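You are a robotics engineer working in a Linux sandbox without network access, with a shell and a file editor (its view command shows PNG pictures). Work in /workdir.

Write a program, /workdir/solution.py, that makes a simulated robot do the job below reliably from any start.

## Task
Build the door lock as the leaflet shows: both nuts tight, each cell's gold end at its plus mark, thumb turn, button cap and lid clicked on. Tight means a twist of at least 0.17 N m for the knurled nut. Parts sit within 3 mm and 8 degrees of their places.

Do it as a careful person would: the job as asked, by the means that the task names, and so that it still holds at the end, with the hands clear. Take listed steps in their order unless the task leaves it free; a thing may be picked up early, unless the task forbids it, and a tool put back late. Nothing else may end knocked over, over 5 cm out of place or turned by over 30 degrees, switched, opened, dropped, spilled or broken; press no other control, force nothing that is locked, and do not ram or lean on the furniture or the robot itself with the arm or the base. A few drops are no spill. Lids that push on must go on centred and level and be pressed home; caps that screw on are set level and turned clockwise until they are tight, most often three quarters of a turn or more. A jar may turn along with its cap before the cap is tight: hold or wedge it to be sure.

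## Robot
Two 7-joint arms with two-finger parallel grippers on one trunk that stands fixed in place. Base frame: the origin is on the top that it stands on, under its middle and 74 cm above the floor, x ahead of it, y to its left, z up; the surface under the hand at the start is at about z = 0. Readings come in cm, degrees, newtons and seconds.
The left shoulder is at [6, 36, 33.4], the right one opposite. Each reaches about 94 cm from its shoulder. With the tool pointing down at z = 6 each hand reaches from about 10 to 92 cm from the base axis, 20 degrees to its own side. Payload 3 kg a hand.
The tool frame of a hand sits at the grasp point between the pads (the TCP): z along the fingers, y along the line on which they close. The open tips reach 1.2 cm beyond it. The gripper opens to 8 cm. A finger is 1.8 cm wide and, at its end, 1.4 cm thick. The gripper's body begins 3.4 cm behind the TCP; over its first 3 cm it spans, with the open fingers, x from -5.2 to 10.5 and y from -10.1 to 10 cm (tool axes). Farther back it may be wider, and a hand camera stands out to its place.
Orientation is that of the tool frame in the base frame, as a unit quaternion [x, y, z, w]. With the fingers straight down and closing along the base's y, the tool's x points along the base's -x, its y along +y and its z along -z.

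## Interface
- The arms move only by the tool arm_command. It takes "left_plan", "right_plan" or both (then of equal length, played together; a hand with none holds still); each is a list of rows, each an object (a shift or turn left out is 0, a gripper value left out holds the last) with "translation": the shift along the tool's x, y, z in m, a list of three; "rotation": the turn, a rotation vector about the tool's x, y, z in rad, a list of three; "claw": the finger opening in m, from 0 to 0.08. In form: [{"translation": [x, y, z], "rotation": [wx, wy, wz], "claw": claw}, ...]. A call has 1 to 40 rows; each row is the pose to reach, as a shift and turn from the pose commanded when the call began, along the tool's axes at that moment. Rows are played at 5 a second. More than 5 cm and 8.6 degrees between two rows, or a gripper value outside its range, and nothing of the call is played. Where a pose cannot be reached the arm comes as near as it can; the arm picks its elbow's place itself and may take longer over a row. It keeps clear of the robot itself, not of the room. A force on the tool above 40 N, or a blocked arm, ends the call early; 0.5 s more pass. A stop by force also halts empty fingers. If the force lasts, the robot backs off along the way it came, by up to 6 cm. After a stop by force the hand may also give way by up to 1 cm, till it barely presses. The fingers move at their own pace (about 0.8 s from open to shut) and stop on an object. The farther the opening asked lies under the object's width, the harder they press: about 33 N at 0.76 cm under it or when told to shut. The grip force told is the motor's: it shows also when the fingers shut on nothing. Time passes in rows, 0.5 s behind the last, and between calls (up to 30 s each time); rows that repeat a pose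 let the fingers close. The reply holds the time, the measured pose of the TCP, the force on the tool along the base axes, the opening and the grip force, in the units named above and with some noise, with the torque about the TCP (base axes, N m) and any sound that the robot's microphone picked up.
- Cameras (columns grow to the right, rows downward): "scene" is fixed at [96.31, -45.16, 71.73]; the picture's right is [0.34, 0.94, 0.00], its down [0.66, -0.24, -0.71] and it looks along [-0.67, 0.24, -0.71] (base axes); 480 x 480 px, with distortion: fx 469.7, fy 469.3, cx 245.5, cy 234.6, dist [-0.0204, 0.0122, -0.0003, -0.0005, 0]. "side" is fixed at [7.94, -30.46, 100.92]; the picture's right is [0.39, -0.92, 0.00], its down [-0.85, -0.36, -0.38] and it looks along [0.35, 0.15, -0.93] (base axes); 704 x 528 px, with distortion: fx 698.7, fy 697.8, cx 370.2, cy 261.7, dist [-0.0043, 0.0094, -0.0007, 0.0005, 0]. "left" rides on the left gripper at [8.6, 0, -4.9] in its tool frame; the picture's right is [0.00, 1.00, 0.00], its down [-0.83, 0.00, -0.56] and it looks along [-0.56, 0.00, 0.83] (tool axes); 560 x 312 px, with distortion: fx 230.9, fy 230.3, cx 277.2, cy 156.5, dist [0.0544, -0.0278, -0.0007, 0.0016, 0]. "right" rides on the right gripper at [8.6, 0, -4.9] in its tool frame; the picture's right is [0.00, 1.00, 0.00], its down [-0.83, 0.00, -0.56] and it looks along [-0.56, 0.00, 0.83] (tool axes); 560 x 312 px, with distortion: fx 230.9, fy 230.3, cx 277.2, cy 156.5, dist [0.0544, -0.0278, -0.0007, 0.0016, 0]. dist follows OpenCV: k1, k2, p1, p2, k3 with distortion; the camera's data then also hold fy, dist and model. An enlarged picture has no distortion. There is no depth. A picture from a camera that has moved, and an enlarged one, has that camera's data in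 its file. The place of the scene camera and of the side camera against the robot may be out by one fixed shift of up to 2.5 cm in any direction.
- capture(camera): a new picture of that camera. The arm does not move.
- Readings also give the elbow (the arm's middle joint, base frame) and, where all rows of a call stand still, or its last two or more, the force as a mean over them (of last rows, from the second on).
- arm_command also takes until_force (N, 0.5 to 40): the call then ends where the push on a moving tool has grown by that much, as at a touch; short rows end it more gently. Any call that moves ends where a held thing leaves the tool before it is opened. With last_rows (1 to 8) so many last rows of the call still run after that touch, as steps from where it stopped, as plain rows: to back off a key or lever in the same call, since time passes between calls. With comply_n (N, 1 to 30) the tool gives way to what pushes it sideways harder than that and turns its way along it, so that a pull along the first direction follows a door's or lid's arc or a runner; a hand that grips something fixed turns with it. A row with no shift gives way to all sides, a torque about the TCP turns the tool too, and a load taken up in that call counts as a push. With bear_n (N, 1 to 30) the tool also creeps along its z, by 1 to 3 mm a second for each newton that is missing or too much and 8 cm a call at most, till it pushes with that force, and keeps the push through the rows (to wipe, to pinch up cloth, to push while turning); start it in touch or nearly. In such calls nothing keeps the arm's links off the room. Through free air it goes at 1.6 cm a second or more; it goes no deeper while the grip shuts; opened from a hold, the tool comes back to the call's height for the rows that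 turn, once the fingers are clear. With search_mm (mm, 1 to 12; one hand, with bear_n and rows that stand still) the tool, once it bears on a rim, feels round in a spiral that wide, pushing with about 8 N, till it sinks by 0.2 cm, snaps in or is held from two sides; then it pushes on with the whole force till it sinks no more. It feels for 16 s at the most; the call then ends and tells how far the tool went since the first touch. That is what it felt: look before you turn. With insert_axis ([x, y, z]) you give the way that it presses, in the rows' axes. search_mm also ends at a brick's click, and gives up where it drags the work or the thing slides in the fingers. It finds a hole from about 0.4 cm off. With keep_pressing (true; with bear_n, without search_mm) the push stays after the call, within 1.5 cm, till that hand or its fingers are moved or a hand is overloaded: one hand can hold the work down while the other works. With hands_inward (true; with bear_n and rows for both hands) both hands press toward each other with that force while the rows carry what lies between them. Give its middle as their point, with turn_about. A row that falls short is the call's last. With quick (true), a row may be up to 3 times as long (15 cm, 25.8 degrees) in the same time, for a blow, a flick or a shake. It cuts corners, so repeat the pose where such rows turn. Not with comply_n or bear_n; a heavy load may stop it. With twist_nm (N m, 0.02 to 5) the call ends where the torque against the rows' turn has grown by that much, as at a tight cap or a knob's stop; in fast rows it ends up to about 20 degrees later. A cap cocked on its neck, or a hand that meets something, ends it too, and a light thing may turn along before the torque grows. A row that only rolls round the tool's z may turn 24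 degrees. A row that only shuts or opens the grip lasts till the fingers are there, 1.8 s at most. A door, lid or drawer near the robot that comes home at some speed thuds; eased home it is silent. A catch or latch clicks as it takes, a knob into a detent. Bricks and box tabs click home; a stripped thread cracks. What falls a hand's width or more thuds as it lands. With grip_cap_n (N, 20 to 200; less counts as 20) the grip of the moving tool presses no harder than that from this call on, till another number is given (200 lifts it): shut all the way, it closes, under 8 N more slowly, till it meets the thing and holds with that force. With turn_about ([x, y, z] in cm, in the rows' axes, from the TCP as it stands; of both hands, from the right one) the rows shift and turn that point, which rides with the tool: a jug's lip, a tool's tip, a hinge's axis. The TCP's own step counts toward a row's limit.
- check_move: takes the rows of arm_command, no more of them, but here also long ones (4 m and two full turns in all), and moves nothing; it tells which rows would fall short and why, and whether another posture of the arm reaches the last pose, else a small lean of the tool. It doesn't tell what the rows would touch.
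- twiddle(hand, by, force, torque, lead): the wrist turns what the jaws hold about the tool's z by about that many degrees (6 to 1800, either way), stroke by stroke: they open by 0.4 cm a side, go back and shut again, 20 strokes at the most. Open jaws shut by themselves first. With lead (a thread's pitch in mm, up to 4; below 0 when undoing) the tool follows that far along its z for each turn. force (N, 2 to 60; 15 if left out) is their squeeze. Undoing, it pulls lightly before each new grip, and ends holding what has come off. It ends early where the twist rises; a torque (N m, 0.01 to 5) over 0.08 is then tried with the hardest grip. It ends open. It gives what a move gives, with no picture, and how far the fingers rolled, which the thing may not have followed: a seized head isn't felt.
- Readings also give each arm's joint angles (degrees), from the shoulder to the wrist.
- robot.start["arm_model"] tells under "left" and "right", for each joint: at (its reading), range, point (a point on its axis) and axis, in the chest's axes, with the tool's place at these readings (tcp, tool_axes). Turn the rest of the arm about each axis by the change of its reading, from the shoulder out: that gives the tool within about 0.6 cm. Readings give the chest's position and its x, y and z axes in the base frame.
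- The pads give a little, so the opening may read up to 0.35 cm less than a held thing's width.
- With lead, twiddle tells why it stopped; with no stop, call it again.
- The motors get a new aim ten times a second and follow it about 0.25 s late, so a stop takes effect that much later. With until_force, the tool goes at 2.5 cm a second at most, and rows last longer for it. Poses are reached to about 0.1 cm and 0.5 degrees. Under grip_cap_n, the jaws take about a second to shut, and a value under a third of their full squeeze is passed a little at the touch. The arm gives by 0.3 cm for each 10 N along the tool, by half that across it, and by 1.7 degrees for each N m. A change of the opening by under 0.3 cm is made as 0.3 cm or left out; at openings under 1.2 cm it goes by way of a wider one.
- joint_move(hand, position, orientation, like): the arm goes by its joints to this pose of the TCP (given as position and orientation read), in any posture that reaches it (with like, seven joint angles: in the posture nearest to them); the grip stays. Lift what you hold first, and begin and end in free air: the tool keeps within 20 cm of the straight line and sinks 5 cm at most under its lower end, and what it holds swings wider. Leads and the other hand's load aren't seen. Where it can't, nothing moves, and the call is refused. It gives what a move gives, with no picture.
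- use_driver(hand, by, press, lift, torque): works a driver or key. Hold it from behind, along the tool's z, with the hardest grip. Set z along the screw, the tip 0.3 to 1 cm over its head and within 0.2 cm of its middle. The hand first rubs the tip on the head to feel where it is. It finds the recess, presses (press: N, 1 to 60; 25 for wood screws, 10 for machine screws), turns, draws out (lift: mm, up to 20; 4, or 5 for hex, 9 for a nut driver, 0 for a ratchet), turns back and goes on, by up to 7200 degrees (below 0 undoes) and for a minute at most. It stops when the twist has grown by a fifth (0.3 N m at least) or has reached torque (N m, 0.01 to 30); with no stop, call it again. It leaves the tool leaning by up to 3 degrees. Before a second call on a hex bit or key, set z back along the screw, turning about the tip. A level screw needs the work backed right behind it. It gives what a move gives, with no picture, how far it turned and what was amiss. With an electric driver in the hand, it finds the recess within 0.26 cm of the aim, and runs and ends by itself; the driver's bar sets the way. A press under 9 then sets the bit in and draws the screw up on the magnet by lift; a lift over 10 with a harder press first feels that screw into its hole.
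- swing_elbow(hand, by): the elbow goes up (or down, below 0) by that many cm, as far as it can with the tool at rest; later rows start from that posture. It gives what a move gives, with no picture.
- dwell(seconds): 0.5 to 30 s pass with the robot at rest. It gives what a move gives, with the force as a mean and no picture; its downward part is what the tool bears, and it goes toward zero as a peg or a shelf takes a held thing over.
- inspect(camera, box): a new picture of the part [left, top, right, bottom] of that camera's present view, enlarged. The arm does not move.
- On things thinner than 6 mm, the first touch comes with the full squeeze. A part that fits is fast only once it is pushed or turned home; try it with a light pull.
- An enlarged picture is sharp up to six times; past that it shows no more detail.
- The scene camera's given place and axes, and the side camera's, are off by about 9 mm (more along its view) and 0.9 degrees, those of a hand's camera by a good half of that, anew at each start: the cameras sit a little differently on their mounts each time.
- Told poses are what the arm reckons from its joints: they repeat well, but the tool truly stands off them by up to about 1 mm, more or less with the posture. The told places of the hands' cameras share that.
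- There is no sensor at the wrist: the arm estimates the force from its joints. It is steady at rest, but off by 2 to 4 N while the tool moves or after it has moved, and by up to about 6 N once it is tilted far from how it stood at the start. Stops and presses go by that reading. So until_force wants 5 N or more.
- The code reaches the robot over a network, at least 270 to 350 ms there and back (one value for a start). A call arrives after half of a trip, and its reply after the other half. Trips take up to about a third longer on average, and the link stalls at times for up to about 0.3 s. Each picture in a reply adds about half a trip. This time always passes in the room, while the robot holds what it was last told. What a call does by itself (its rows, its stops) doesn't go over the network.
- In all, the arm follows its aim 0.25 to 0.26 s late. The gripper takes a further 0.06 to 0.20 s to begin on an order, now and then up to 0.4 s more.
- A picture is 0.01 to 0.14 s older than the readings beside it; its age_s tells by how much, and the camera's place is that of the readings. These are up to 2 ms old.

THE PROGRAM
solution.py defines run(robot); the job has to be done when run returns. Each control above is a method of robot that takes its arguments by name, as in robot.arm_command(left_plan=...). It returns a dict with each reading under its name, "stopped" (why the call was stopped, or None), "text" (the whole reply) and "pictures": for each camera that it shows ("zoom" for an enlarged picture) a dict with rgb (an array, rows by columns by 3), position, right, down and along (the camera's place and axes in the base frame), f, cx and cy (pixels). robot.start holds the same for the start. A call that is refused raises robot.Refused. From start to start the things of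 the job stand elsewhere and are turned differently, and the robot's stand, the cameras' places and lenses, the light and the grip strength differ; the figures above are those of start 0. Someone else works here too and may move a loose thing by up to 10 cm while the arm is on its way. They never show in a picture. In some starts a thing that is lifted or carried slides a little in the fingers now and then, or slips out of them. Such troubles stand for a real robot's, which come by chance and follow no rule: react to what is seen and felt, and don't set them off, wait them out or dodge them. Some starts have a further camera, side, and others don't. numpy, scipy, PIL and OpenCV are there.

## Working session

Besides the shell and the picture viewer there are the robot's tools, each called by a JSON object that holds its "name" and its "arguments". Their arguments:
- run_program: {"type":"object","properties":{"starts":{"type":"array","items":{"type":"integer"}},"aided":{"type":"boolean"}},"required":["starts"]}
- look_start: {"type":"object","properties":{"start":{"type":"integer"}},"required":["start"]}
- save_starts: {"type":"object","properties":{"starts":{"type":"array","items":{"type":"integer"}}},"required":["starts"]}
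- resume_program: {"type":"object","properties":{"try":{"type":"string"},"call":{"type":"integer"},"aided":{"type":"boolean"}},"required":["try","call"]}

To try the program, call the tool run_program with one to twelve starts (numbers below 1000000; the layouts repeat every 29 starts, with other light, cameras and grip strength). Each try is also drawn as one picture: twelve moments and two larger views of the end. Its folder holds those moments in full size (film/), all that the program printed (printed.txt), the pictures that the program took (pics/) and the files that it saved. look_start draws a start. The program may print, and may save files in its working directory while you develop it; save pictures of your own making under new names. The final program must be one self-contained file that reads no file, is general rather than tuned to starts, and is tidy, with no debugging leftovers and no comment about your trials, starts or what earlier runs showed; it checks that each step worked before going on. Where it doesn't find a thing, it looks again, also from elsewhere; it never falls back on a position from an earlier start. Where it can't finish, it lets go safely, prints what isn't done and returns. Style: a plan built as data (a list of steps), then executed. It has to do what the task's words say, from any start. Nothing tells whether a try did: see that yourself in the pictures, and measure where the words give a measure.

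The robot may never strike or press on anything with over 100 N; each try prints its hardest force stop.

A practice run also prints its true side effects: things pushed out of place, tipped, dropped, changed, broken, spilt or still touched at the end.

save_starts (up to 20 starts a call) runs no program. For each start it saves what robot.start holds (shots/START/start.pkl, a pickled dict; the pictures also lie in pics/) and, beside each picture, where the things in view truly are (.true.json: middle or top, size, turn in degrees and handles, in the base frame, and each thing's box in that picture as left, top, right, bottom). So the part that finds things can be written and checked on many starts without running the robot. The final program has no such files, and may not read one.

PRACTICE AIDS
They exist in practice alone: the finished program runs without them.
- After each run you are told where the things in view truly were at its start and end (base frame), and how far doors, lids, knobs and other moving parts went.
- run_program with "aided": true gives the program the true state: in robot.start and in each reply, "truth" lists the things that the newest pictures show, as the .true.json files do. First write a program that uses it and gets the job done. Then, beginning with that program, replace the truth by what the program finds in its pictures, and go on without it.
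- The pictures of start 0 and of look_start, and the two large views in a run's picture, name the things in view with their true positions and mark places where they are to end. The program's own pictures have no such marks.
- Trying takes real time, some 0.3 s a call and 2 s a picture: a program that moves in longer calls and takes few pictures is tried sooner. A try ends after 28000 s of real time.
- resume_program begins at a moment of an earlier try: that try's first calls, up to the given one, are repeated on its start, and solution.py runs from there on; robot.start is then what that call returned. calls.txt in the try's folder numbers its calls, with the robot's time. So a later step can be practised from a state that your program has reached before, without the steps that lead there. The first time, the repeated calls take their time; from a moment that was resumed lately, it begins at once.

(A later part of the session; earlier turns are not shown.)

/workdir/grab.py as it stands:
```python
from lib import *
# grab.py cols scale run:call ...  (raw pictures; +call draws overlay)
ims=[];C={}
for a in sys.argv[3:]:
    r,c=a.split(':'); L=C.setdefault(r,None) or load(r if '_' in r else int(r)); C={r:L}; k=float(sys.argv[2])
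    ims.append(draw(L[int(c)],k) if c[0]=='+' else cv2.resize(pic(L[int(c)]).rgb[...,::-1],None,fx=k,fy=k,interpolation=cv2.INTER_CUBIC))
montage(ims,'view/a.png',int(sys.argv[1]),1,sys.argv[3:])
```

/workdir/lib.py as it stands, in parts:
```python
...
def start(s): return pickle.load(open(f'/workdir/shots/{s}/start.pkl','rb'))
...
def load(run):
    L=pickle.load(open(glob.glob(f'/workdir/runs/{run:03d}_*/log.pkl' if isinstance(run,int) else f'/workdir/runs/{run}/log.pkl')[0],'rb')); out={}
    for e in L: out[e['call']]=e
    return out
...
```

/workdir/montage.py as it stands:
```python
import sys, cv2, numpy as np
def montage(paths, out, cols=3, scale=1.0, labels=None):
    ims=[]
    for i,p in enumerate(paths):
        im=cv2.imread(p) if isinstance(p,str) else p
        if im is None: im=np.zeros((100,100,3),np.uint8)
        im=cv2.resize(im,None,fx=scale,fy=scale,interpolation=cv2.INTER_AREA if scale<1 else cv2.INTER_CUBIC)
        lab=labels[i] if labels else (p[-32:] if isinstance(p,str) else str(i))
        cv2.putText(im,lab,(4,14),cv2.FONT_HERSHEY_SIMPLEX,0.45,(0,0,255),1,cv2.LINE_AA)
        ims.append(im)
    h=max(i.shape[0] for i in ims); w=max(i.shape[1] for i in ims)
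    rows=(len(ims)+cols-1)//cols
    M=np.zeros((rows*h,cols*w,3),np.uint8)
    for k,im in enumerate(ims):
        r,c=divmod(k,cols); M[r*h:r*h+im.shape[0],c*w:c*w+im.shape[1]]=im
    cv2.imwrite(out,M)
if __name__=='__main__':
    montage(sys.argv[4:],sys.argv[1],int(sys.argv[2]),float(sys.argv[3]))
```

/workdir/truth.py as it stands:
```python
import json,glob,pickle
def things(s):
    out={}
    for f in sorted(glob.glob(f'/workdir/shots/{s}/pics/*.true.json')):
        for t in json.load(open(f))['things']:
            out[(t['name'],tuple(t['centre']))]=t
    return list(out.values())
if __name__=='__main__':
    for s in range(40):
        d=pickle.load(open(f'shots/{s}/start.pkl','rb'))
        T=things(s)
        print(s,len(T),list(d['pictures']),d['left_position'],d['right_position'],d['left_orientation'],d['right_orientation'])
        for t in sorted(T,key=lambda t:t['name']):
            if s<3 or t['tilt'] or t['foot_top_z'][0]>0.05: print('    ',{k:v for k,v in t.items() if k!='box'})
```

```bash
cd /workdir && grep -n -B6 -A6 "98\|force on" runs/030_start7/trace.txt | grep -n -i -B8 -A8 ">>.*force" | cut -c1-420 | head -70
```

```text
56-86:115: examine cell [35.75 1.11 0.50] -38.86 0 ['0:0.98/0.60', '0:0.82/0.31', '0:0.98/0.60', '0:0.82/0.31'] TRUE [0.06 0.01 0.00] 0 tilt 7
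57-87-117: near [-0.03 -0.03 -0.07 0.00 0.00 0.35] 1.00 TRUE [0.01 0.00 -0.07] 0 tilt 7
58-88-119: grip [0.03 -0.06 -0.01 -0.04 -0.11 -0.03] 4.92 5.00 [26.90]
59-89-121: BIAS 0.00 -0.00
60-90-123: in hand [-0.04 -0.00 0.03 -0.00 -0.00 0.30] 1.00 [-0.05 0.00 -0.00 -0.01 1.05 0.18] 1.00 4.92
61-91-124: host [0.11 -0.01 -0.05 0.00 0.01 0.05] 0.89
62-92-125: over seat [0.00 -0.00 -0.03 0.19 0.17 0.26] [-0.70 -1.40 0.60]
63-93-126: down True [0.00 -0.00 0.22] [0.10 -2.20 2.90] TRUE [0.02 -0.05 -0.35] 0 tilt 7
64:94:131:    >> arm_command None stopped in row 22 (left hand): the force on the tool passed its limit at 49 N (the readings are from after the stop); the commanded pose is now the measured one
65-95-131: pressed [0.00 -0.07 0.09] [-1.30 0.20 5.70] 0 TRUE [0.12 0.05 -0.05] 0 tilt 12
66-96-133: seated [-0.00 -0.04 -0.07 1.46 0.03 -0.78] 0.99 0.97 0.49 TRUE [0.05 0.13 0.00] -0 tilt 12
67-97-133: == cell direct left 15.65 5.00 0.00 230.20
68-98-138: examine cell [38.91 7.77 0.00] -152.91 0 ['0:0.97/1.17', '0:0.86/0.61'] TRUE [-0.09 -0.03 0.00] 0 tilt 0
69-99-140: near [0.06 -0.00 0.02 -0.00 0.00 -0.21] 0.89 TRUE [-0.15 -0.06 0.02] -0 tilt 0
70-100-142: grip [-0.01 0.00 -0.01 0.14 -0.08 -0.18] 4.92 5.00 [27.40]
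71-101-145: BIAS 0.00 -0.00
72-102-147: in hand [0.00 0.01 0.05 -0.01 -0.00 0.21] 0.97 [0.20 0.01 -0.02 -1.17 -7.12 -1.14] 0.96 4.92
73-103-148: host [-0.01 -0.02 -0.06 0.00 0.00 0.02] 0.71
74-104-149: over seat [0.07 0.01 0.03 -0.12 0.04 0.35] [1.40 -1.70 2.20]
75-105-150: down True [0.00 0.04 0.21] [1.00 0.20 3.00] TRUE [-0.10 0.05 -0.26] 0 tilt 0
76:106:155:    >> arm_command None stopped in row 22 (left hand): the force on the tool passed its limit at 98 N (the readings are from after the stop); the commanded pose is now the measured one
77-107-155: pressed [0.09 -0.06 0.09] [2.00 1.60 3.50] 0 TRUE [-0.10 0.05 -0.06] 0 tilt 11
78-108-157: seated [-0.04 0.05 -0.14 0.00 -0.05 -2.38] 0.74 0.95 0.51 TRUE [0.02 0.06 0.00] -0 tilt 11
79-109-157: == cell direct left 18.05 5.00 0.00 280.30
80-110-162: examine cell [22.04 2.82 0.00] 167.11 0 ['0:0.95/1.14', '0:0.87/0.62'] TRUE [-0.08 0.04 0.00] 0 tilt 0
81-111:164: near [0.02 0.00 0.01 0.00 0.00 -0.13] 0.98 TRUE [-0.10 0.04 0.01] 0 tilt 0
82-112-166: grip [-0.02 -0.01 0.04 -0.00 0.00 0.05] 4.92 5.00 [26.70]
83-113-169: BIAS -0.00 -0.00
84-114-171: in hand [-0.01 0.00 0.03 -0.00 -0.00 -0.44] 0.95 [-0.20 -0.00 0.05 0.44 8.22 0.01] 0.97 4.92
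--
203-389-816: stroke 150.42 False [-0.19 0.05 1.82] [-8.80 0.50 0.30] [-0.16 -0.21 -0.15] 1.97 TRUE [0.17 -0.07 -0.14] -7 tilt 0
204---
205-404-858: BIAS -0.16 0.13
206-405-860: in hand [-0.03 -0.00 0.01 -0.01 -0.00 -0.17] 0.99 [-0.03 -0.01 0.01 -0.24 -0.05 -0.56] 0.99 1.80
207-406-861: host [0.05 0.00 -0.11 0.01 -0.01 -0.13] 0.94
208-407-862: over seat [0.02 -0.04 -0.05 -0.21 -0.17 0.13] [2.50 -2.40 2.80]
209-408-863: down False [-0.02 -0.11 0.21] [1.10 -3.30 9.40] TRUE [-0.05 0.13 -0.21] 4 tilt 0
210-409-868: pressed [-0.00 -0.08 0.29] [-1.50 0.80 6.30] -1 TRUE [-0.15 0.23 -0.21] 4 tilt 0
211:410:870:    >> arm_command snap stopped in row 23 (left hand): the force on the tool changed by as much as was asked; the commanded pose now lies on the row's line, as far along as the tool got
212-411-870: pressed [-0.13 0.17 0.18] [1.60 -2.90 4.50] 0 TRUE [-0.05 0.23 -0.11] 4 tilt 0
213-412-872: seated [-0.03 -0.01 0.10 0.18 -0.09 -0.33] 0.96 1.00 1.00 TRUE [-0.07 0.06 0.00] 4 tilt 0
214-413-872: == thumb turn relay left 8.09 3.40 0.00 1764.00
215-414-876: examine thumb turn [48.64 -23.72 0.00] 66.51 0 ['0:0.96/1.00', '0:0.96/1.00', '0:0.55/0.58', '0:0.45/0.42', '0:0.39/0.35', '0:0.36/0.32', '0:0.41/0.38', '0:0.51/0.53', '0:0.97/0.97'] TRUE [0.07 -0.05 0.00] 0 tilt 0
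216-415-878: near [-0.00 0.01 -0.05 0.00 -0.00 0.09] 0.89 TRUE [0.06 -0.05 -0.05] 0 tilt 0
217-416-880: grip [0.01 0.03 -0.02 0.20 -0.16 -0.01] 3.34 3.40 [27.20]
218-417-884: in hand [-0.02 -0.01 0.03 0.00 -0.00 0.35] 0.96 [0.07 -0.00 0.03 -0.31 -5.77 -0.16] 0.96 3.34
219-418-886: set down [0.06 0.02 -0.06] [0.10 -0.40 1.40]
--
221-420-892: examine thumb turn [52.53 -16.44 0.00] -45.01 0 ['0:1.00/1.03', '0:1.00/1.03', '0:0.57/0.50', '0:0.55/0.51', '0:0.39/0.35', '0:0.40/0.36', '0:0.44/0.39', '0:0.53/0.50', '0:1.00/1.06'] TRUE [-0.05 0.10 0.00] -0 tilt 0
222-421-894: near [-0.02 0.01 -0.05 -0.00 0.00 0.12] 1.00 TRUE [-0.05 0.13 -0.05] -0 tilt 0
223-422-896: grip [0.00 -0.01 0.00 -0.05 -0.11 0.18] 0.84 0.90 [26.80]
224-423:898: BIAS -0.20 0.01
225-424-900: in hand [0.06 -0.00 -0.07 -0.00 0.00 -0.02] 0.99 [0.04 -0.01 -0.05 -0.26 0.36 0.15] 0.99 0.84
226-425-901: host [-0.03 0.03 -0.04 0.01 -0.00 0.01] 0.77
227-426-902: over seat [-0.02 0.00 -0.04 -0.00 0.00 0.11] [1.90 -0.70 1.70]
228-427-903: down False [0.06 -0.07 0.12] [2.90 -1.80 6.50] TRUE [-0.15 0.19 -0.14] -0 tilt 0
229:428:908:    >> arm_command snap stopped in row 27 (left hand): the force on the tool changed by as much as was asked; the commanded pose now lies on the row's line, as far along as the tool got
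230-429-908: pressed [-0.00 -0.06 0.02] [1.10 0.30 3.50] 0 TRUE [-0.15 0.19 -0.04] -0 tilt 0
231-430-910: seated [0.06 -0.09 -0.05 -0.20 -0.35 -0.81] 1.00 0.82 0.84 TRUE [-0.01 0.00 0.00] -0 tilt 0
232-431-910: == lid direct left 3.93 1.20 0.00 1845.90
233-432-914: examine lid [44.19 -8.35 0.00] -129.71 0 ['0:0.86/0.82'] TRUE [0.08 0.13 0.00] 0 tilt 0
234-433-916: near [0.00 0.00 -0.04 0.00 -0.00 0.01] 0.85 TRUE [0.08 0.13 -0.04] 0 tilt 0
235-434-918: grip [0.03 -0.04 -0.05 -0.10 -0.05 -0.17] 1.12 1.20 [26.70]
236---
237-438-925: over seat [-0.00 0.01 0.05 -0.05 0.14 0.21] [1.80 -1.10 -0.10]
238-439-926: down True [0.04 0.00 1.41] [1.50 -1.50 4.70] FALSE [-0.18 0.19 -1.50] 0 tilt 4
239-440-927: slid False [0.05 -0.07 1.39] [-1.00 -2.40 5.60]
240-441-928: down True [0.15 -0.20 1.07] [-0.40 0.00 0.90] FALSE [-0.28 0.29 -1.20] 0 tilt 1
241-442-929: slid False [0.19 -0.04 0.89] [-1.40 0.40 -1.00]
242-443-930: down False [0.22 0.07 0.11] [-0.40 -0.90 4.10] TRUE [-0.28 -0.01 -0.20] 0 tilt 1
```

```bash
cd /workdir && ls -ld --time-style=full-iso runs/0[23][0-9]_* | awk '{print $7,$9}' | cut -c1-8,19- | tail -32 | paste - - - -; ls -l --time-style=full-iso solution.py o1.txt runs/030_start2/ | head -20; cat mkresume.py
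```

```text
04:06:51 runs/020_start0	04:06:15 runs/020_start1	04:03:33 runs/020_start4	04:00:35 runs/020_start6
04:33:18 runs/021_start4	04:30:11 runs/021_start6	04:39:43 runs/021_start7	04:42:22 runs/021_start8
05:25:07 runs/022_start4	05:27:13 runs/023_start4	05:31:14 runs/024_start4	06:09:55 runs/025_start0
06:18:53 runs/025_start1	06:14:49 runs/025_start19	06:25:35 runs/025_start2	05:53:10 runs/025_start22
06:04:13 runs/025_start9	08:06:28 runs/026_start1	08:12:42 runs/027_start9	08:14:12 runs/028_start9
08:18:19 runs/029_start9	09:37:13 runs/030_start1	09:54:23 runs/030_start2	09:22:38 runs/030_start22
09:38:46 runs/030_start7			
-rw-r--r-- 1 agent agent   2934 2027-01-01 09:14:08.235153588 +0000 o1.txt
-rw-r--r-- 1 agent agent 108454 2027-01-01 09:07:18.316621680 +0000 solution.py

runs/030_start2/:
total 76260
-rw-r--r-- 1 agent agent    34420 1970-01-01 00:00:00.000000000 +0000 calls.txt
drwxr-xr-x 2 agent agent     4096 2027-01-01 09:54:22.747255428 +0000 film
-rw-r--r-- 1 agent agent  1016956 1970-01-01 00:00:00.000000000 +0000 film.png
-rw-r--r-- 1 agent agent 76723307 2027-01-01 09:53:27.107253082 +0000 log.pkl
drwxr-xr-x 2 agent agent    28672 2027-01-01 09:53:24.097385809 +0000 pics
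-rw-r--r-- 1 agent agent     1165 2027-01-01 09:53:27.039253079 +0000 printed.txt
-rw-r--r-- 1 agent agent   108454 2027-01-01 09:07:51.709160044 +0000 solution.py
-rw-r--r-- 1 agent agent   150305 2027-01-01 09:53:27.111253082 +0000 trace.txt
"""mkresume.py run call [nsteps]: solution.py goes on from that call (hands free) of the run"""
from lib import *
import re,subprocess
run,call=sys.argv[1],int(sys.argv[2]); n=int(sys.argv[3]) if len(sys.argv)>3 else 99
L=load(run); e=L[max(c for c in L if c<=call)]; st=e['state']
if 'leaflet' not in st:
    m=re.findall(r'\d+: leaflet \[(.*)\]',open(f'runs/{run}/trace.txt').read())[-1]; st['leaflet']=twist(np.array(m.split(),float))
    st['tall']=state(e)[0].at@st['leaflet']
S=dict(things=[(a,T.tolist(),f,v) for a,T,f,v in st['things']],mount={h:m.tolist() for h,m in st['mount'].items()},tall=np.array(st['tall']).tolist(),call=call,n=n)
open('exp/_state.py','w').write('\nS0='+repr(S)+'\n')
subprocess.run(['python','build.py','exp/dev.py','exp/_state.py','exp/resume.py','exp/full.py'])
print([(a,f) for a,T,f,v in st['things']])
```

View /workdir/runs/030_start2/film.png

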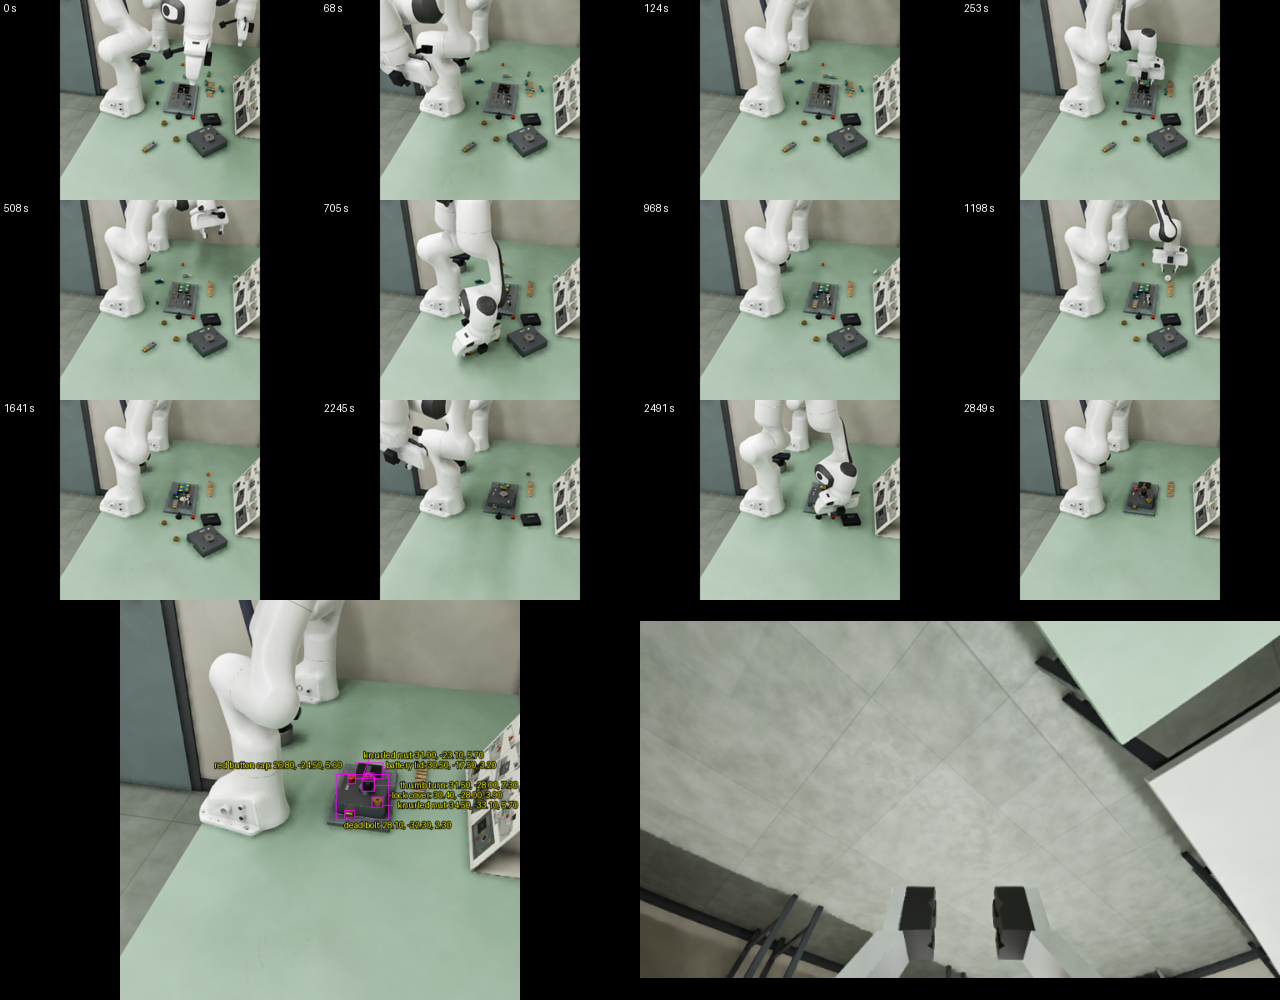

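```bash
cd /workdir && sed -n 149,156p runs/030_start7/calls.txt | cut -c1-200; grep -n "== lid" runs/030_start2/trace.txt | head -2; grep "seated" runs/030_start2/trace.txt | head -4 | cut -c1-150
cat > solution.py <<'E'
import numpy as np
def run(robot):
    def cell(r): return [(t['centre'],t.get('tilt')) for t in r.get('truth',[]) if t['name']=='teal cell' and abs(t['centre'][0]-27.5)<.6 and abs(t['centre'][1]+12.7)<.6]
    print(robot.start['left_position'],robot.start['left_gripper_width'])
    r=robot.arm_command(left_plan=[{'translation':[0,0,0.002*k]} for k in (1,2)])
    for k in range(24):
        r=robot.arm_command(left_plan=[{'translation':[0,0,0.001]}])
        print(k,r['left_position'],r['left_force'],r['left_ft_torque'],r['left_gripper_width'],r.get('heard'),r['stopped'])
        if r['stopped'] or r['left_force'][2]>33: break
    robot.arm_command(left_plan=[{'translation':[0,0,-0.005*k]} for k in range(1,9)])
    r=robot.capture(camera='left'); print(cell(r))
E
```

```text
149 263.4 s arm_command
150 266.3 s arm_command
151 267.5 s arm_command
152 269.0 s arm_command
153 270.5 s arm_command
154 272.0 s arm_command
155 277.1 s arm_command
156 280.3 s arm_command
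728:1380: == lid relay right 7.59 1.20 0.00 2677.90
734:1401: == lid direct left 7.43 1.20 0.00 2722.50
115: seated [-0.04 0.09 -0.06 1.39 0.20 -0.96] 0.75 0.97 0.49 TRUE [-0.16 -0.01 0.00] 0 tilt 12
172: seated [-0.05 -0.10 -0.13 0.16 -0.06 -2.46] 0.77 0.95 0.52 TRUE [-0.15 0.09 0.00] 0 tilt 11
214: seated [0.02 0.10 -0.04 -0.80 0.04 2.32] 0.68 0.95 0.51 TRUE [-0.15 -0.01 0.00] 0 tilt 79
254: seated [-0.14 -0.06 -0.14 0.91 -0.17 -0.51] 0.88 0.99 0.49 TRUE [-0.15 -0.01 0.00] -180 tilt 146
```

{"name": "resume_program", "arguments": {"try": "030_start7", "call": 154, "aided": true}}

```text
start 7: the program ran to its end; ended at 301 s after 25 calls; force stops 1, the hardest at 49 N; side effects: none; picture: runs/031_start7/film.png
truly, at the start (base frame, cm): dead bolt middle [38.8, -33.8, 0.7], turned -28.0 degrees; round buzzer middle [52.3, -20.9, 0.7], turned -135.0 degrees; worm motor middle [18.2, 17.3, 0.9], turned -96.0 degrees; large gear middle [22.4, -26.3, 0.8], turned -3.0 degrees; small gear middle [16.6, -19.5, 0.8], turned -60.0 degrees; circuit board middle [18.8, 7.9, 0.8], turned 44.0 degrees; lock cover middle [71.1, -28.1, 2.3], turned -157.0 degrees; teal cell middle [27.6, 12.7, 0.7], turned -16.0 degrees; teal cell middle [22.0, 2.8, 0.7], turned 167.0 degrees; teal cell middle [35.7, 1.1, 1.2], turned -39.0 degrees; teal cell middle [38.9, 7.7, 0.7], turned -153.0 degrees; knurled nut middle [47.3, -30.5, 0.7], turned -26.0 degrees; knurled nut middle [52.6, -33.0, 0.7], turned -25.0 degrees; thumb turn middle [48.7, -23.6, 1.1], turned 66.0 degrees; red button cap middle [47.1, -14.9, 0.6], turned 132.0 degrees; battery lid middle [44.3, -8.4, 1.6], turned 50.0 degrees
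truly, at the end (base frame, cm): dead bolt middle [38.8, -33.8, 0.7], turned -28.0 degrees; round buzzer middle [52.3, -20.9, 0.7], turned -135.0 degrees; worm motor middle [18.2, 17.3, 0.9], turned -96.0 degrees; large gear middle [22.4, -26.3, 0.8], turned -3.0 degrees; small gear middle [16.6, -19.5, 0.8], turned -60.0 degrees; circuit board middle [18.8, 7.9, 0.8], turned 44.0 degrees; lock cover middle [71.1, -28.1, 2.3], turned -157.0 degrees; teal cell middle [27.6, 12.7, 0.7], turned -16.0 degrees; teal cell middle [22.0, 2.8, 0.7], turned 167.0 degrees; teal cell middle [24.9, -10.2, 2.3], turned -45.0 degrees; teal cell middle [26.3, -11.4, 2.3], turned 135.0 degrees; knurled nut middle [47.3, -30.5, 0.7], turned -26.0 degrees; knurled nut middle [52.6, -33.0, 0.7], turned -25.0 degrees; thumb turn middle [48.7, -23.6, 1.1], turned 66.0 degrees; red button cap middle [47.1, -14.9, 0.6], turned 132.0 degrees; battery lid middle [44.3, -8.4, 1.6], turned 50.0 degrees
[26.21, -11.34, 5.43] 0.0
0 [26.22, -11.32, 4.95] [4.2, -1.1, 1.3] [0.28, 0.5, 0.16] 0.0 None None
1 [26.23, -11.34, 4.91] [3.5, -1.3, 3.2] [0.31, 0.42, 0.15] 0.0 None None
2 [26.23, -11.34, 4.9] [3.2, -0.9, 4.6] [0.3, 0.42, 0.16] 0.0 None None
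3 [26.25, -11.35, 4.86] [2.8, -0.9, 6.0] [0.29, 0.36, 0.17] 0.0 None None
4 [26.27, -11.38, 4.84] [2.8, -0.6, 8.4] [0.36, 0.36, 0.15] 0.0 None None
5 [26.28, -11.4, 4.82] [2.9, -0.5, 10.3] [0.25, 0.23, 0.14] 0.0 None None
6 [26.27, -11.4, 4.81] [2.7, -0.3, 10.4] [0.25, 0.23, 0.14] 0.0 None None
7 [26.28, -11.44, 4.7] [2.8, -1.0, 10.4] [0.31, 0.25, 0.16] 0.0 None None
8 [26.28, -11.47, 4.59] [1.9, 0.0, 11.0] [0.27, 0.16, 0.18] 0.0 None None
9 [26.27, -11.45, 4.51] [1.2, 1.3, 12.2] [0.07, 0.25, 0.17] 0.0 None None
10 [26.28, -11.45, 4.46] [1.4, 1.8, 13.9] [0.05, 0.31, 0.18] 0.0 None None
11 [26.27, -11.43, 4.46] [1.0, 2.0, 15.2] [0.09, 0.27, 0.19] 0.0 None None
12 [26.27, -11.43, 4.46] [0.3, 3.2, 18.1] [0.1, 0.29, 0.21] 0.0 None None
13 [26.26, -11.43, 4.44] [-0.2, 4.4, 20.6] [0.11, 0.28, 0.19] 0.0 None None
14 [26.26, -11.44, 4.21] [-0.9, 1.4, 16.4] [0.26, 0.21, 0.18] 0.0 None None
15 [26.26, -11.44, 4.21] [-1.4, 2.8, 19.8] [0.28, 0.2, 0.17] 0.0 None None
16 [26.26, -11.44, 4.21] [-1.7, 3.8, 22.4] [0.3, 0.21, 0.18] 0.0 None None
17 [26.26, -11.44, 4.21] [-2.1, 4.6, 24.7] [0.3, 0.22, 0.19] 0.0 None None
18 [26.26, -11.44, 4.21] [-2.5, 5.7, 27.2] [0.32, 0.23, 0.18] 0.0 None None
19 [26.26, -11.44, 4.21] [-3.0, 7.0, 30.0] [0.33, 0.23, 0.19] 0.0 None None
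20 [26.26, -11.44, 4.21] [-3.5, 7.9, 32.5] [0.34, 0.24, 0.19] 0.0 None None
21 [26.26, -11.44, 4.21] [-3.8, 8.8, 34.9] [0.35, 0.25, 0.19] 0.0 None None
[]
```

```bash
cd /workdir && grep -h "passed its limit" runs/02[0-9]_*/trace.txt runs/030*/trace.txt | sed 's/.*row \([0-9]*\).*limit at \([0-9]*\) N.*/row\1:\2N/' | tr '\n' ' '; echo; cat src/d_shapes.py
```

```text
row19:40N row19:40N row1:40N row2:95N row21:40N row22:49N row22:98N 


# ---------------------------------------------------------------- the lock and its parts
# A part's frame lies on its underside. The base's frame lies on the table, x toward the bolt, y toward the leaflet.

DECK = 1.6
SLOTS = (-9.0, -7.2, -5.4, -3.6)
STUDS = ((-0.7, 0.5), (9.3, 4.0))
SPINDLE, POST, RING, BOLT_PIN, CRADLE = (4.2, 1.0), (7.1, 1.7), (6.8, 4.25), (6.4, -2.4), (1.0, 3.2)
STEM = (-3.5, -3.6)
ALONG, ACROSS = (0, 180), (90, 270)


def underside(mark):
    return mark.moved(turn(x=180))


def blurred(solid):
    return Solid(solid.points, solid.colour, solid.facing, sharp=False)


def slab(x, y, z, colour, side=None):
    """A box whose top face shows as a face of its own."""
    return [block(x, y, z, colour if side is None else side), patch(x, y, z[1], colour)]


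def peg(x, y, z, r, colour, bevel=0.0, side=None):
    return [rod(x, y, z, r, colour if side is None else side, bevel), disc(x, y, z[1], r - bevel, colour)]


def roller(axis, span, z, r, colour):
    """A cylinder that lies along x (axis 0) or y (axis 1) at height z."""
    return rod(0, 0, span, r, colour).moved(shift(z=z) @ (turn(x=-90) if axis else turn(y=90)))


def base_shape():
    solids = [block((-13.12, 13.61), (-7.37, 7.37), (0, 1.26), 'grey', 0.1)]
    solids += slab((-10.7, 10.72), (-5.91, 5.91), (1.26, DECK), 'steel', '')
    solids += [rod(x, y, (1.26, 1.31), 0.36, '') for x in (-12.19, 12.62) for y in (-6.4, 6.4)]
    solids += [patch((-10.02, -2.55), (-2.55, 2.55), DECK, 'black')]
    solids += [block((x - 0.15, x + 0.15), (-2.55, 2.55), (DECK, 2.26), 'black') for x in np.arange(-9.9, -2, 1.8)]
    for side in (-1, 1):
        section = ((2.95, DECK), (2.95, 2.58), (2.55, DECK), (2.55, 2.32))
        solids.append(Solid([(x, side * y, z) for x in (-10.02, -2.55) for y, z in section], 'black'))
        solids.append(block((9.0, 9.94), sorted(BOLT_PIN[1] + side * np.array([1.05, 1.35])), (DECK, 2.16), ''))
        end = CRADLE[0] + side * np.array([1.75, 1.45, 0.8])
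        solids.append(block(sorted(end[:2]), (1.95, 4.45), (DECK, 1.96), 'black'))
        solids += [block(sorted(end[1:]), y, (DECK, 1.96), 'black') for y in ((1.95, 2.25), (4.15, 4.45))]
        x = 1.3 + side * 1.9
        solids += [rod(x, -4.4, (DECK, 2.17), 0.4, 'gold'), rod(x, -4.4, (2.17, 2.87), 0.176, 'gold', 0.05)]
    solids += [rod(*RING, (DECK, 1.99), 1.05, 'black'), disc(*RING, 1.99, 0.75, '')]
    solids += [block((-0.3, 2.9), (-2.2, -1.7), (DECK, 2.15), 'black')]
    solids += peg(*BOLT_PIN, (DECK, 2.68), 0.3, '', 0.1)
    for at, collar, step, r, top in [(STUDS[0], 0.42, 4.63, 0.295, 5.88), (STUDS[1], 0.42, 4.63, 0.295, 5.88),
                                     (SPINDLE, 0.6, 2.19, 0.295, 6.68), (POST, 0.5, 2.18, 0.245, 3.89)]:
        solids += [rod(*at, (DECK, step), collar, '')] + peg(*at, (step, top), r, '', 0.1)
    return solids


def plus_mark(slot, end):
    """Points on the gold plate that marks the plus end of a slot, if it is at this end."""
    return [(slot + x, y * end, DECK) for x in (-0.38, 0.38) for y in (1.28, 2.12)]


def gear_shape(root, hub, bore, colour):
    return ([blurred(rod(0, 0, (0, 0.55), root + 0.13, colour)), disc(0, 0, 0.6, root, colour)]
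            + peg(0, 0, (0.6, 1.6), hub, colour) + [disc(0, 0, 1.6, bore, '')]
            + [underside(disc(0, 0, 0, root, colour)), underside(disc(0, 0, 0, bore, ''))])


def finger_marks(opening):
    """The sides of both fingers that face the camera, in the tool frame."""
    return [Solid([(0.87, side * (opening / 2 + y), z) for y in span for z in (-0.545, 1.115)], colour, (1, 0, 0))
            for side in (-1, 1) for span, colour in (((0.0, 0.936), 'black'), ((0.936, 1.433), 'white'))]


def hand_boxes(opening, closing_to=None):
    """Boxes (low and high corner, tool frame) round fingers, body and camera."""
    inner = (opening if closing_to is None else closing_to) / 2
    boxes = [((-3.2, -10.3, -13), (3.2, 10.3, -3.4)), ((-5.3, -3, -13), (-3.2, 3, -5.2)),
             ((6.3, -2.3, -9), (11, 2.3, -3.6))]
    for x, thick, z in ((0.9, 1.44, (-0.55, TIP)), (1.07, 1.9, (-1.6, -0.55)), (1.07, 2.65, (-3.4, -1.6))):
        boxes += [((-x, inner, z[0]), (x, opening / 2 + thick, z[1])), ((-x, -opening / 2 - thick, z[0]), (x, -inner, z[1]))]
    return np.array(boxes, float)


def finger_solids(opening):
    return [block(*box.T, '') for box in hand_boxes(opening)[3:]]


@dataclass(eq=False)
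class Grip:
    """Where the pads meet a part, how far the tips go past that, the width there, and the turns of the hand that suit.

    Not every grip leaves room for fitting the part.
    """
    centre: tuple
    depth: float
    width: float
    yaws: tuple = ALONG
    fits: bool = False


@dataclass(eq=False)
class Kind:
    """A kind of part. It is the same when turned by `period`, and has about the same colours when moved by `doubts`.

    `falls` are the turns in which it may come to rest after a fall. Each makes a Kind of its own: the same `part`,
    moved by `rest`.
    """
    name: str
    solids: list
    period: float = 360
    grips: tuple = ()
    doubts: tuple = (np.eye(4),)
    falls: tuple = ()
    part: 'Kind' = None
    rest: np.ndarray = None

    def __post_init__(self):
        if self.part is None:
            self.part, self.rest = self, np.eye(4)

    @cached_property
    def lies(self):
        """The part upright and in each way that it may lie after a fall."""
        return [self, *map(self.fallen, self.falls)]

    def fallen(self, fall):
        rest = shift(*-apply(fall, self.middle)[:2], -(self.points @ fall[2, :3]).min()) @ fall
        solids = placed(self.solids, rest)
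        for solid in solids:
            solid.sharp |= fall is not OVER
        grips = []
        for grip in self.grips:
            ways = [(rest @ pose(yaw=yaw + more))[:3, 1] for yaw in grip.yaws for more in range(0, 360, max(self.period, 90))]
            yaws = {round(np.degrees(np.arctan2(-x, y))) % 360 for x, y, z in ways if abs(z) < 0.4}
            grips.append(Grip(apply(rest, grip.centre), grip.depth, grip.width, tuple(sorted(yaws))))
        period = self.period if fall is OVER else 360
        return Kind(self.name, solids, period, tuple(grip for grip in grips if grip.yaws),
                    tuple(turn(z=yaw) for yaw in range(0, period, 30)), part=self, rest=rest)

    @cached_property
    def points(self):
        return np.vstack([s.points for s in self.solids])

    @cached_property
    def radius(self):
        return norm(self.points[:, :2]).max()

    @cached_property
    def height(self):
        return self.points[:, 2].max()

    @cached_property
    def middle(self):
        """About where the weight is."""
        return self.skin.mean(0)

    @cached_property
    def lift(self):
        """The height of the hand at which the part clears the lock."""
        return 11 + self.height + self.radius / 7

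    @cached_property
    def skin(self):
        """Points all over the surface."""
        return np.vstack([s.skin(0.25 + self.radius / 40) for s in self.solids if s.facing is None])


ROUND = 15
EITHER_WAY = (np.eye(4), turn(z=180))
SIDE, OVER = turn(x=90), turn(x=180)
BASE = Kind('base', base_shape())
CELL = Kind('cell', [roller(1, (-2.5, 0.9), 0.7, 0.7, 'teal'), roller(1, (0.9, 2.36), 0.7, 0.7, 'gold'),
                     roller(1, (2.36, 2.5), 0.7, 0.22, '')],
            360, (Grip((0, 0, 0.85), 0.3, 5.0, fits=True), Grip((0, 0, 0.75), 0.25, 1.4, ACROSS),
                  *(Grip((0, y, 0.7), 0.48, 1.4, ACROSS) for y in (0, 1.4, -1.4))), EITHER_WAY, (SIDE,))
BUZZER = Kind('buzzer', [*peg(0, 0, (0, 1.3), 0.69, 'dark'), disc(0, 0, 1.3, 0.14, ''), underside(disc(0, 0, 0, 0.69, 'dark'))],
              ROUND, (Grip((0, 0, 1.02), 0.32, 1.4, fits=True), *(Grip((0, 0, z), 0.55, 1.4) for z in (0.75, 0.4))),
              falls=(SIDE, OVER))
BOLT = Kind('bolt', slab((-3.17, 1.86), (-1, 1), (0, 1.2), 'steel')
            + [block((1.86, 3.2), (-0.98, 0.98), (0, 1.3), 'gold', 0.2), disc(-2.14, 0, 1.2, 0.38, ''),
               underside(disc(-2.14, 0, 0, 0.38, ''))],
            360, (Grip((-0.5, 0, 0.9), 0.3, 2.0, fits=True), Grip((0, 0, 0.95), 0.3, 6.4, ACROSS, True),
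                  Grip((-2, 0, 1.0), 0.3, 2.0, fits=True), Grip((1.5, 0, 0.8), 0.4, 2.0)), EITHER_WAY, (SIDE, turn(y=90), turn(y=-90)))
BOARD = Kind('board', slab((-2.49, 2.49), (-1.79, 1.79), (0, 0.17), 'board')
             + [block((-0.95, 0.95), (-0.9, 0.5), (0.17, 1.6), 'blue', 0.08),
                block((1.55, 2.24), (0.2, 1.4), (0.17, 0.67), 'white'),
                block((-2.15, -1.25), (0.35, 1.25), (0.17, 0.33), 'black')]
             + [mark for x in (-1.9, 1.9) for mark in (disc(x, -1.18, 0.17, 0.26, ''), underside(disc(x, 1.18, 0, 0.26, '')))],
             360, (Grip((0, -0.2, 1.1), 0.55, 1.4, fits=True), Grip((0, -0.2, 1.25), 0.4, 1.9, ACROSS),
                   Grip((0, 0, 0.1), 0.5, 3.6), Grip((0, 0, 0.1), 0.5, 5.0, ACROSS)),
             falls=(OVER, turn(x=-145), turn(x=123)))
MOTOR = Kind('motor', [block((-1.4, 1.4), (-0.89, 0.89), (0, 1.7), 'steel', 0.28), patch((-1.19, -0.6), (-0.6, 0.6), 1.71, 'red'),
                       roller(0, (1.4, 2.0), 0.88, 0.15, ''), roller(0, (2.0, 3.63), 0.88, 0.36, 'white')],
             360, (Grip((0.1, 0, 1.05), 0.35, 1.8, fits=True), Grip((1.1, 0, 0.88), 0.55, 5.0, ACROSS),
                   Grip((0, 0, 0.85), 0.55, 1.8)), falls=(SIDE, turn(x=-90), OVER, turn(y=-90)))
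LARGE_GEAR = Kind('large gear', gear_shape(1.65, 0.85, 0.34, 'white'),
                  ROUND, (Grip((0, 0, 1.25), 0.47, 1.7, fits=True), Grip((0, 0, 0.35), 0.5, 3.1)),
                  falls=(SIDE, turn(x=128), OVER))
SMALL_GEAR = Kind('small gear', gear_shape(1.07, 0.65, 0.29, 'orange'),
                  ROUND, (Grip((0, 0, 1.25), 0.43, 1.3, fits=True), Grip((0, 0, 0.35), 0.5, 2.1)), falls=(turn(x=112), OVER))
COVER = Kind('cover', slab((-6.29, 6.29), (-5.79, 5.79), (0, 3.4), 'steel', '')
             + peg(-0.1, 1, (3.4, 4.5), 2.1, 'steel', side='') + [disc(-0.1, 1, 4.5, 0.38, '')]
             + [disc(x - 4.3, y, 3.4, 0.4, '') for x, y in STUDS] + peg(*STEM, (3.4, 4.0), 0.4, '', 0.08),
             360, (Grip((-0.1, 1, 4.1), 0.52, 4.2, tuple(np.arange(22.5, 360, 45)), True),),
             tuple(turn(z=yaw) for yaw in range(0, 360, 90)))
NUT = Kind('nut', [blurred(rod(0, 0, (0, 0.37), 0.72, 'gold')), rod(0, 0, (0.35, 1.34), 1.215, 'gold'),
                   disc(0, 0, 1.4, 1.19, 'gold'), disc(0, 0, 1.4, 0.317, ''),
                   underside(disc(0, 0, -0.33, 1.19, 'gold')), underside(disc(0, 0, 0, 0.317, ''))],
           ROUND, (Grip((0, 0, 0.95), 0.4, 2.4, fits=True), Grip((0, 0, 0.6), 0.55, 2.4)), falls=(shift(z=-0.2) @ SIDE, OVER))
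CAP = Kind('button cap', peg(0, 0, (0, 1.2), 0.945, 'red', 0.1)
           + [underside(disc(0, 0, 0, 0.945, 'red')), underside(disc(0, 0, 0, 0.44, ''))],
           ROUND, (Grip((0, 0, 0.8), 0.4, 1.9, fits=True), Grip((0, 0, 0.35), 0.55, 1.9)), falls=(turn(x=84), OVER))
TURN = Kind('thumb turn', [rod(0, 0, (0, 0.7), 1.49, 'black'), block((-1.69, 1.69), (-0.445, 0.445), (0.67, 2.2), 'black', 0.28),
                           underside(disc(0, 0, 0, 0.36, ''))],
            180, (Grip((0, 0, 1.55), 0.6, 0.9, fits=True), Grip((0, 0, 1.45), 0.45, 3.4, ACROSS), Grip((0, 0, 0.4), 0.5, 2.9)),
            tuple(turn(z=a) for a in range(0, 180, 20)), (turn(x=122), turn(y=77), OVER))
LID = Kind('lid', [block((-4.1, 4.1), (-3.3, 3.3), (-0.1, 2.2), 'black', 0.22),
                   block((-1.77, 1.77), (-0.6, 0.6), (1.95, 3.2), 'grey', 0.28)],
           180, (Grip((0, 0, 2.8), 0.42, 1.2, fits=True), Grip((0, 0, 2.8), 0.42, 3.4, ACROSS), Grip((0, 0, 1.2), 0.5, 6.6)),
           falls=(SIDE, turn(y=90), turn(x=160), OVER))
RACK = Kind('rack', [block((-7.4, 7.4), (-1.49, 1.49), (0, 0.5), 'wood', 0.05)]
            + [block((x + side - 0.125, x + side + 0.125), (-1.49, 1.49), (0.5, 0.9), 'wood')
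               for x in (-5.7, -1.9, 1.9, 5.7) for side in (-0.87, 0.87)],
            180, (), tuple(shift(x) for x in np.linspace(-3.8, 3.8, 9)))
LEAFLET = Kind('leaflet', placed([patch((-21, 21), (0, 30.2), 0, ''), patch((-21, 21), (0, 9), 0.01, 'paper', False)],
                                 turn(x=61.5)))
LEAFLET_STAND = Solid([(x, y, z) for x in (-21, 21) for y, z in ((0, 0), (14.4, 26.6), (20, 26.6), (20, 0))], '')
BEHIND_BASE = Solid([(x, y, z) for x in (-30, 30) for y, z in ((22, 0), (34, 28), (42, 28), (42, 0))], '')
PARTS = {CELL: 4, BUZZER: 1, BOLT: 1, BOARD: 1, MOTOR: 1, LARGE_GEAR: 1, SMALL_GEAR: 1, COVER: 1, NUT: 2, CAP: 1, TURN: 1, LID: 1}
```

```bash
cd /workdir && python - <<'E'
from lib import *
L=load('030_start7'); print([(c,e['cam'],e['box'] is not None) for c,e in L.items() if c<160][:70])
E
python grab.py 2 1.2 030_start7:147 030_start7:148 030_start7:157 030_start2:1403
```

```text
[(-1, 'scene', False), (-2, 'right', False), (-3, 'left', False), (-4, 'side', False), (4, 'left', False), (8, 'left', False), (9, 'left', True), (10, 'left', True), (11, 'left', True), (12, 'left', False), (13, 'left', True), (14, 'left', True), (15, 'left', True), (16, 'left', True), (17, 'left', True), (18, 'left', True), (19, 'left', True), (26, 'right', False), (27, 'right', True), (28, 'right', True), (29, 'right', True), (30, 'right', False), (31, 'right', True), (32, 'right', True), (33, 'right', True), (34, 'right', True), (35, 'right', True), (36, 'right', True), (37, 'right', True), (38, 'right', True), (39, 'right', True), (40, 'right', True), (46, 'left', False), (47, 'left', True), (48, 'left', True), (49, 'left', True), (50, 'left', True), (53, 'left', False), (54, 'left', True), (55, 'left', True), (56, 'left', True), (58, 'left', False), (59, 'left',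 True), (66, 'right', False), (67, 'right', True), (71, 'right', False), (72, 'right', True), (81, 'right', False), (82, 'right', True), (83, 'right', True), (90, 'right', False), (91, 'right', True), (93, 'right', False), (94, 'right', True), (97, 'right', False), (100, 'right', False), (101, 'right', True), (104, 'right', False), (105, 'right', True), (113, 'left', False), (114, 'left', True), (115, 'left', True), (117, 'left', True), (123, 'left', True), (124, 'left', False), (133, 'left', True), (137, 'left', False), (138, 'left', True), (140, 'left', True), (147, 'left', True)]Traceback (most recent call last):
  File "/workdir/grab.py", line 6, in <module>
    ims.append(draw(L[int(c)],k) if c[0]=='+' else cv2.resize(pic(L[int(c)]).rgb[...,::-1],None,fx=k,fy=k,interpolation=cv2.INTER_CUBIC))
                                                                  ~^^^^^^^^
KeyError: 1403
```

```bash
cd /workdir && cat grab.py; python grab.py 2 1.2 030_start7:9 030_start7:27 030_start7:157 030_start2:254
```

```text
from lib import *
# grab.py cols scale run:call ...  (raw pictures; +call draws overlay)
ims=[];C={}
for a in sys.argv[3:]:
    r,c=a.split(':'); L=C.setdefault(r,None) or load(r if '_' in r else int(r)); C={r:L}; k=float(sys.argv[2])
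    ims.append(draw(L[int(c)],k) if c[0]=='+' else cv2.resize(pic(L[int(c)]).rgb[...,::-1],None,fx=k,fy=k,interpolation=cv2.INTER_CUBIC))
montage(ims,'view/a.png',int(sys.argv[1]),1,sys.argv[3:])
```

View /workdir/view/a.png

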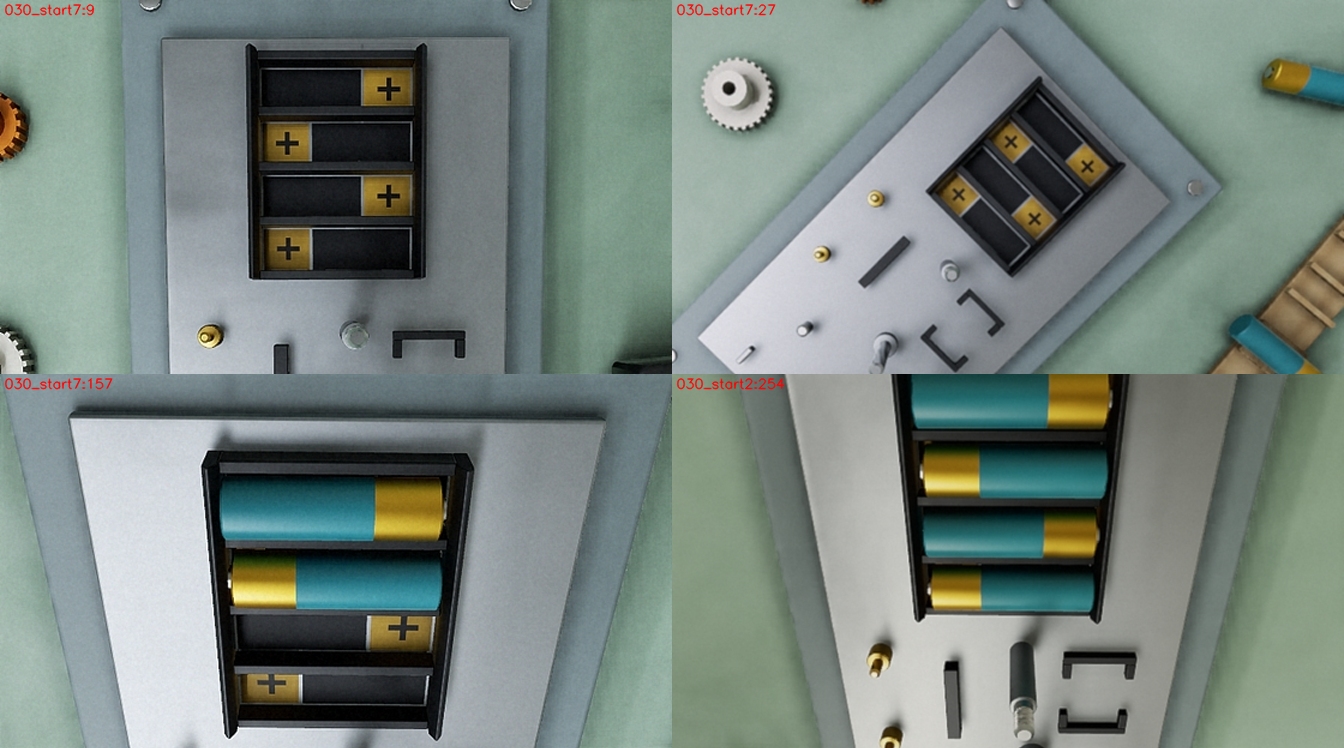

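```bash
cd /workdir && cat > solution.py <<'E'
import numpy as np
from scipy.spatial.transform import Rotation as R
def run(robot):
    y=R.from_quat(robot.start['left_orientation']).as_matrix()[:,1]; s=float(np.sign(y@[-.7,-.7,0]))
    def go(dy,dz,n=4): return robot.arm_command(left_plan=[{'translation':[0,s*dy/100*k/n,dz/100*k/n]} for k in range(1,n+1)])
    def press(fmax):
        out=[]
        for k in range(24):
            r=go(0,.1,1); out.append(f"{r['left_position'][2]}:{r['left_force'][2]:.0f}"+('STOP' if r['stopped'] else ''))
            if r['stopped'] or r['left_force'][2]>fmax: break
        print(' '.join(out)); return k+1
    go(2.9,0); go(0,.4); n=press(24); go(0,-.1*n)
    go(-5.8,0); n=press(24); go(0,-.1*n)
    go(2.9,0); go(0,.4); n=press(24); go(0,-.1*n-2)
E
```

```text
(no output)
```

{"name": "resume_program", "arguments": {"try": "030_start7", "call": 154, "aided": true}}

```text
start 7: the program ran to its end; ended at 338 s after 56 calls; force stops 0; side effects: none; picture: runs/032_start7/film.png
truly, at the start (base frame, cm): dead bolt middle [38.8, -33.8, 0.7], turned -28.0 degrees; round buzzer middle [52.3, -20.9, 0.7], turned -135.0 degrees; worm motor middle [18.2, 17.3, 0.9], turned -96.0 degrees; large gear middle [22.4, -26.3, 0.8], turned -3.0 degrees; small gear middle [16.6, -19.5, 0.8], turned -60.0 degrees; circuit board middle [18.8, 7.9, 0.8], turned 44.0 degrees; lock cover middle [71.1, -28.1, 2.3], turned -157.0 degrees; teal cell middle [27.6, 12.7, 0.7], turned -16.0 degrees; teal cell middle [22.0, 2.8, 0.7], turned 167.0 degrees; teal cell middle [35.7, 1.1, 1.2], turned -39.0 degrees; teal cell middle [38.9, 7.7, 0.7], turned -153.0 degrees; knurled nut middle [47.3, -30.5, 0.7], turned -26.0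 degrees; knurled nut middle [52.6, -33.0, 0.7], turned -25.0 degrees; thumb turn middle [48.7, -23.6, 1.1], turned 66.0 degrees; red button cap middle [47.1, -14.9, 0.6], turned 132.0 degrees; battery lid middle [44.3, -8.4, 1.6], turned 50.0 degrees
truly, at the end (base frame, cm): dead bolt middle [38.8, -33.8, 0.7], turned -28.0 degrees; round buzzer middle [52.3, -20.9, 0.7], turned -135.0 degrees; worm motor middle [18.2, 17.3, 0.9], turned -96.0 degrees; large gear middle [22.4, -26.3, 0.8], turned -3.0 degrees; small gear middle [16.6, -19.5, 0.8], turned -60.0 degrees; circuit board middle [18.8, 7.9, 0.8], turned 44.0 degrees; lock cover middle [71.1, -28.1, 2.3], turned -157.0 degrees; teal cell middle [27.6, 12.7, 0.7], turned -16.0 degrees; teal cell middle [24.9, -10.2, 2.3], turned -45.0 degrees; teal cell middle [26.3, -11.4, 2.3], turned 135.0 degrees; knurled nut middle [47.3, -30.5, 0.7], turned -26.0 degrees; knurled nut middle [52.6, -33.0, 0.7], turned -25.0 degrees; thumb turn middle [48.7, -23.6, 1.1], turned 66.0 degrees; red button cap middle [47.1, -14.9, 0.6], turned 132.0 degrees; battery lid middle [44.3, -8.4, 1.6], turned 50.0 degrees; cell rest middle [34.1, 2.4, 0.5], turned -39.0 degrees
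4.92:2 4.87:3 4.84:3 4.83:6 4.73:7 4.73:7 4.58:8 4.53:8 4.32:7 4.33:8 4.33:10 4.32:13 4.32:15 4.3:17 4.3:20 4.3:20 4.29:23 4.3:25
4.98:3 4.87:3 4.84:4 4.75:5 4.72:7 4.59:8 4.59:8 4.53:10 4.37:10 4.31:10 4.23:10 4.21:13 4.21:16 4.21:18 4.21:21 4.2:24 4.2:26
4.52:1 4.42:1 4.3:2 4.21:4 4.21:4 4.21:7 4.21:10 4.21:12 4.21:14 4.21:17 4.2:20 4.2:22 4.2:25
```

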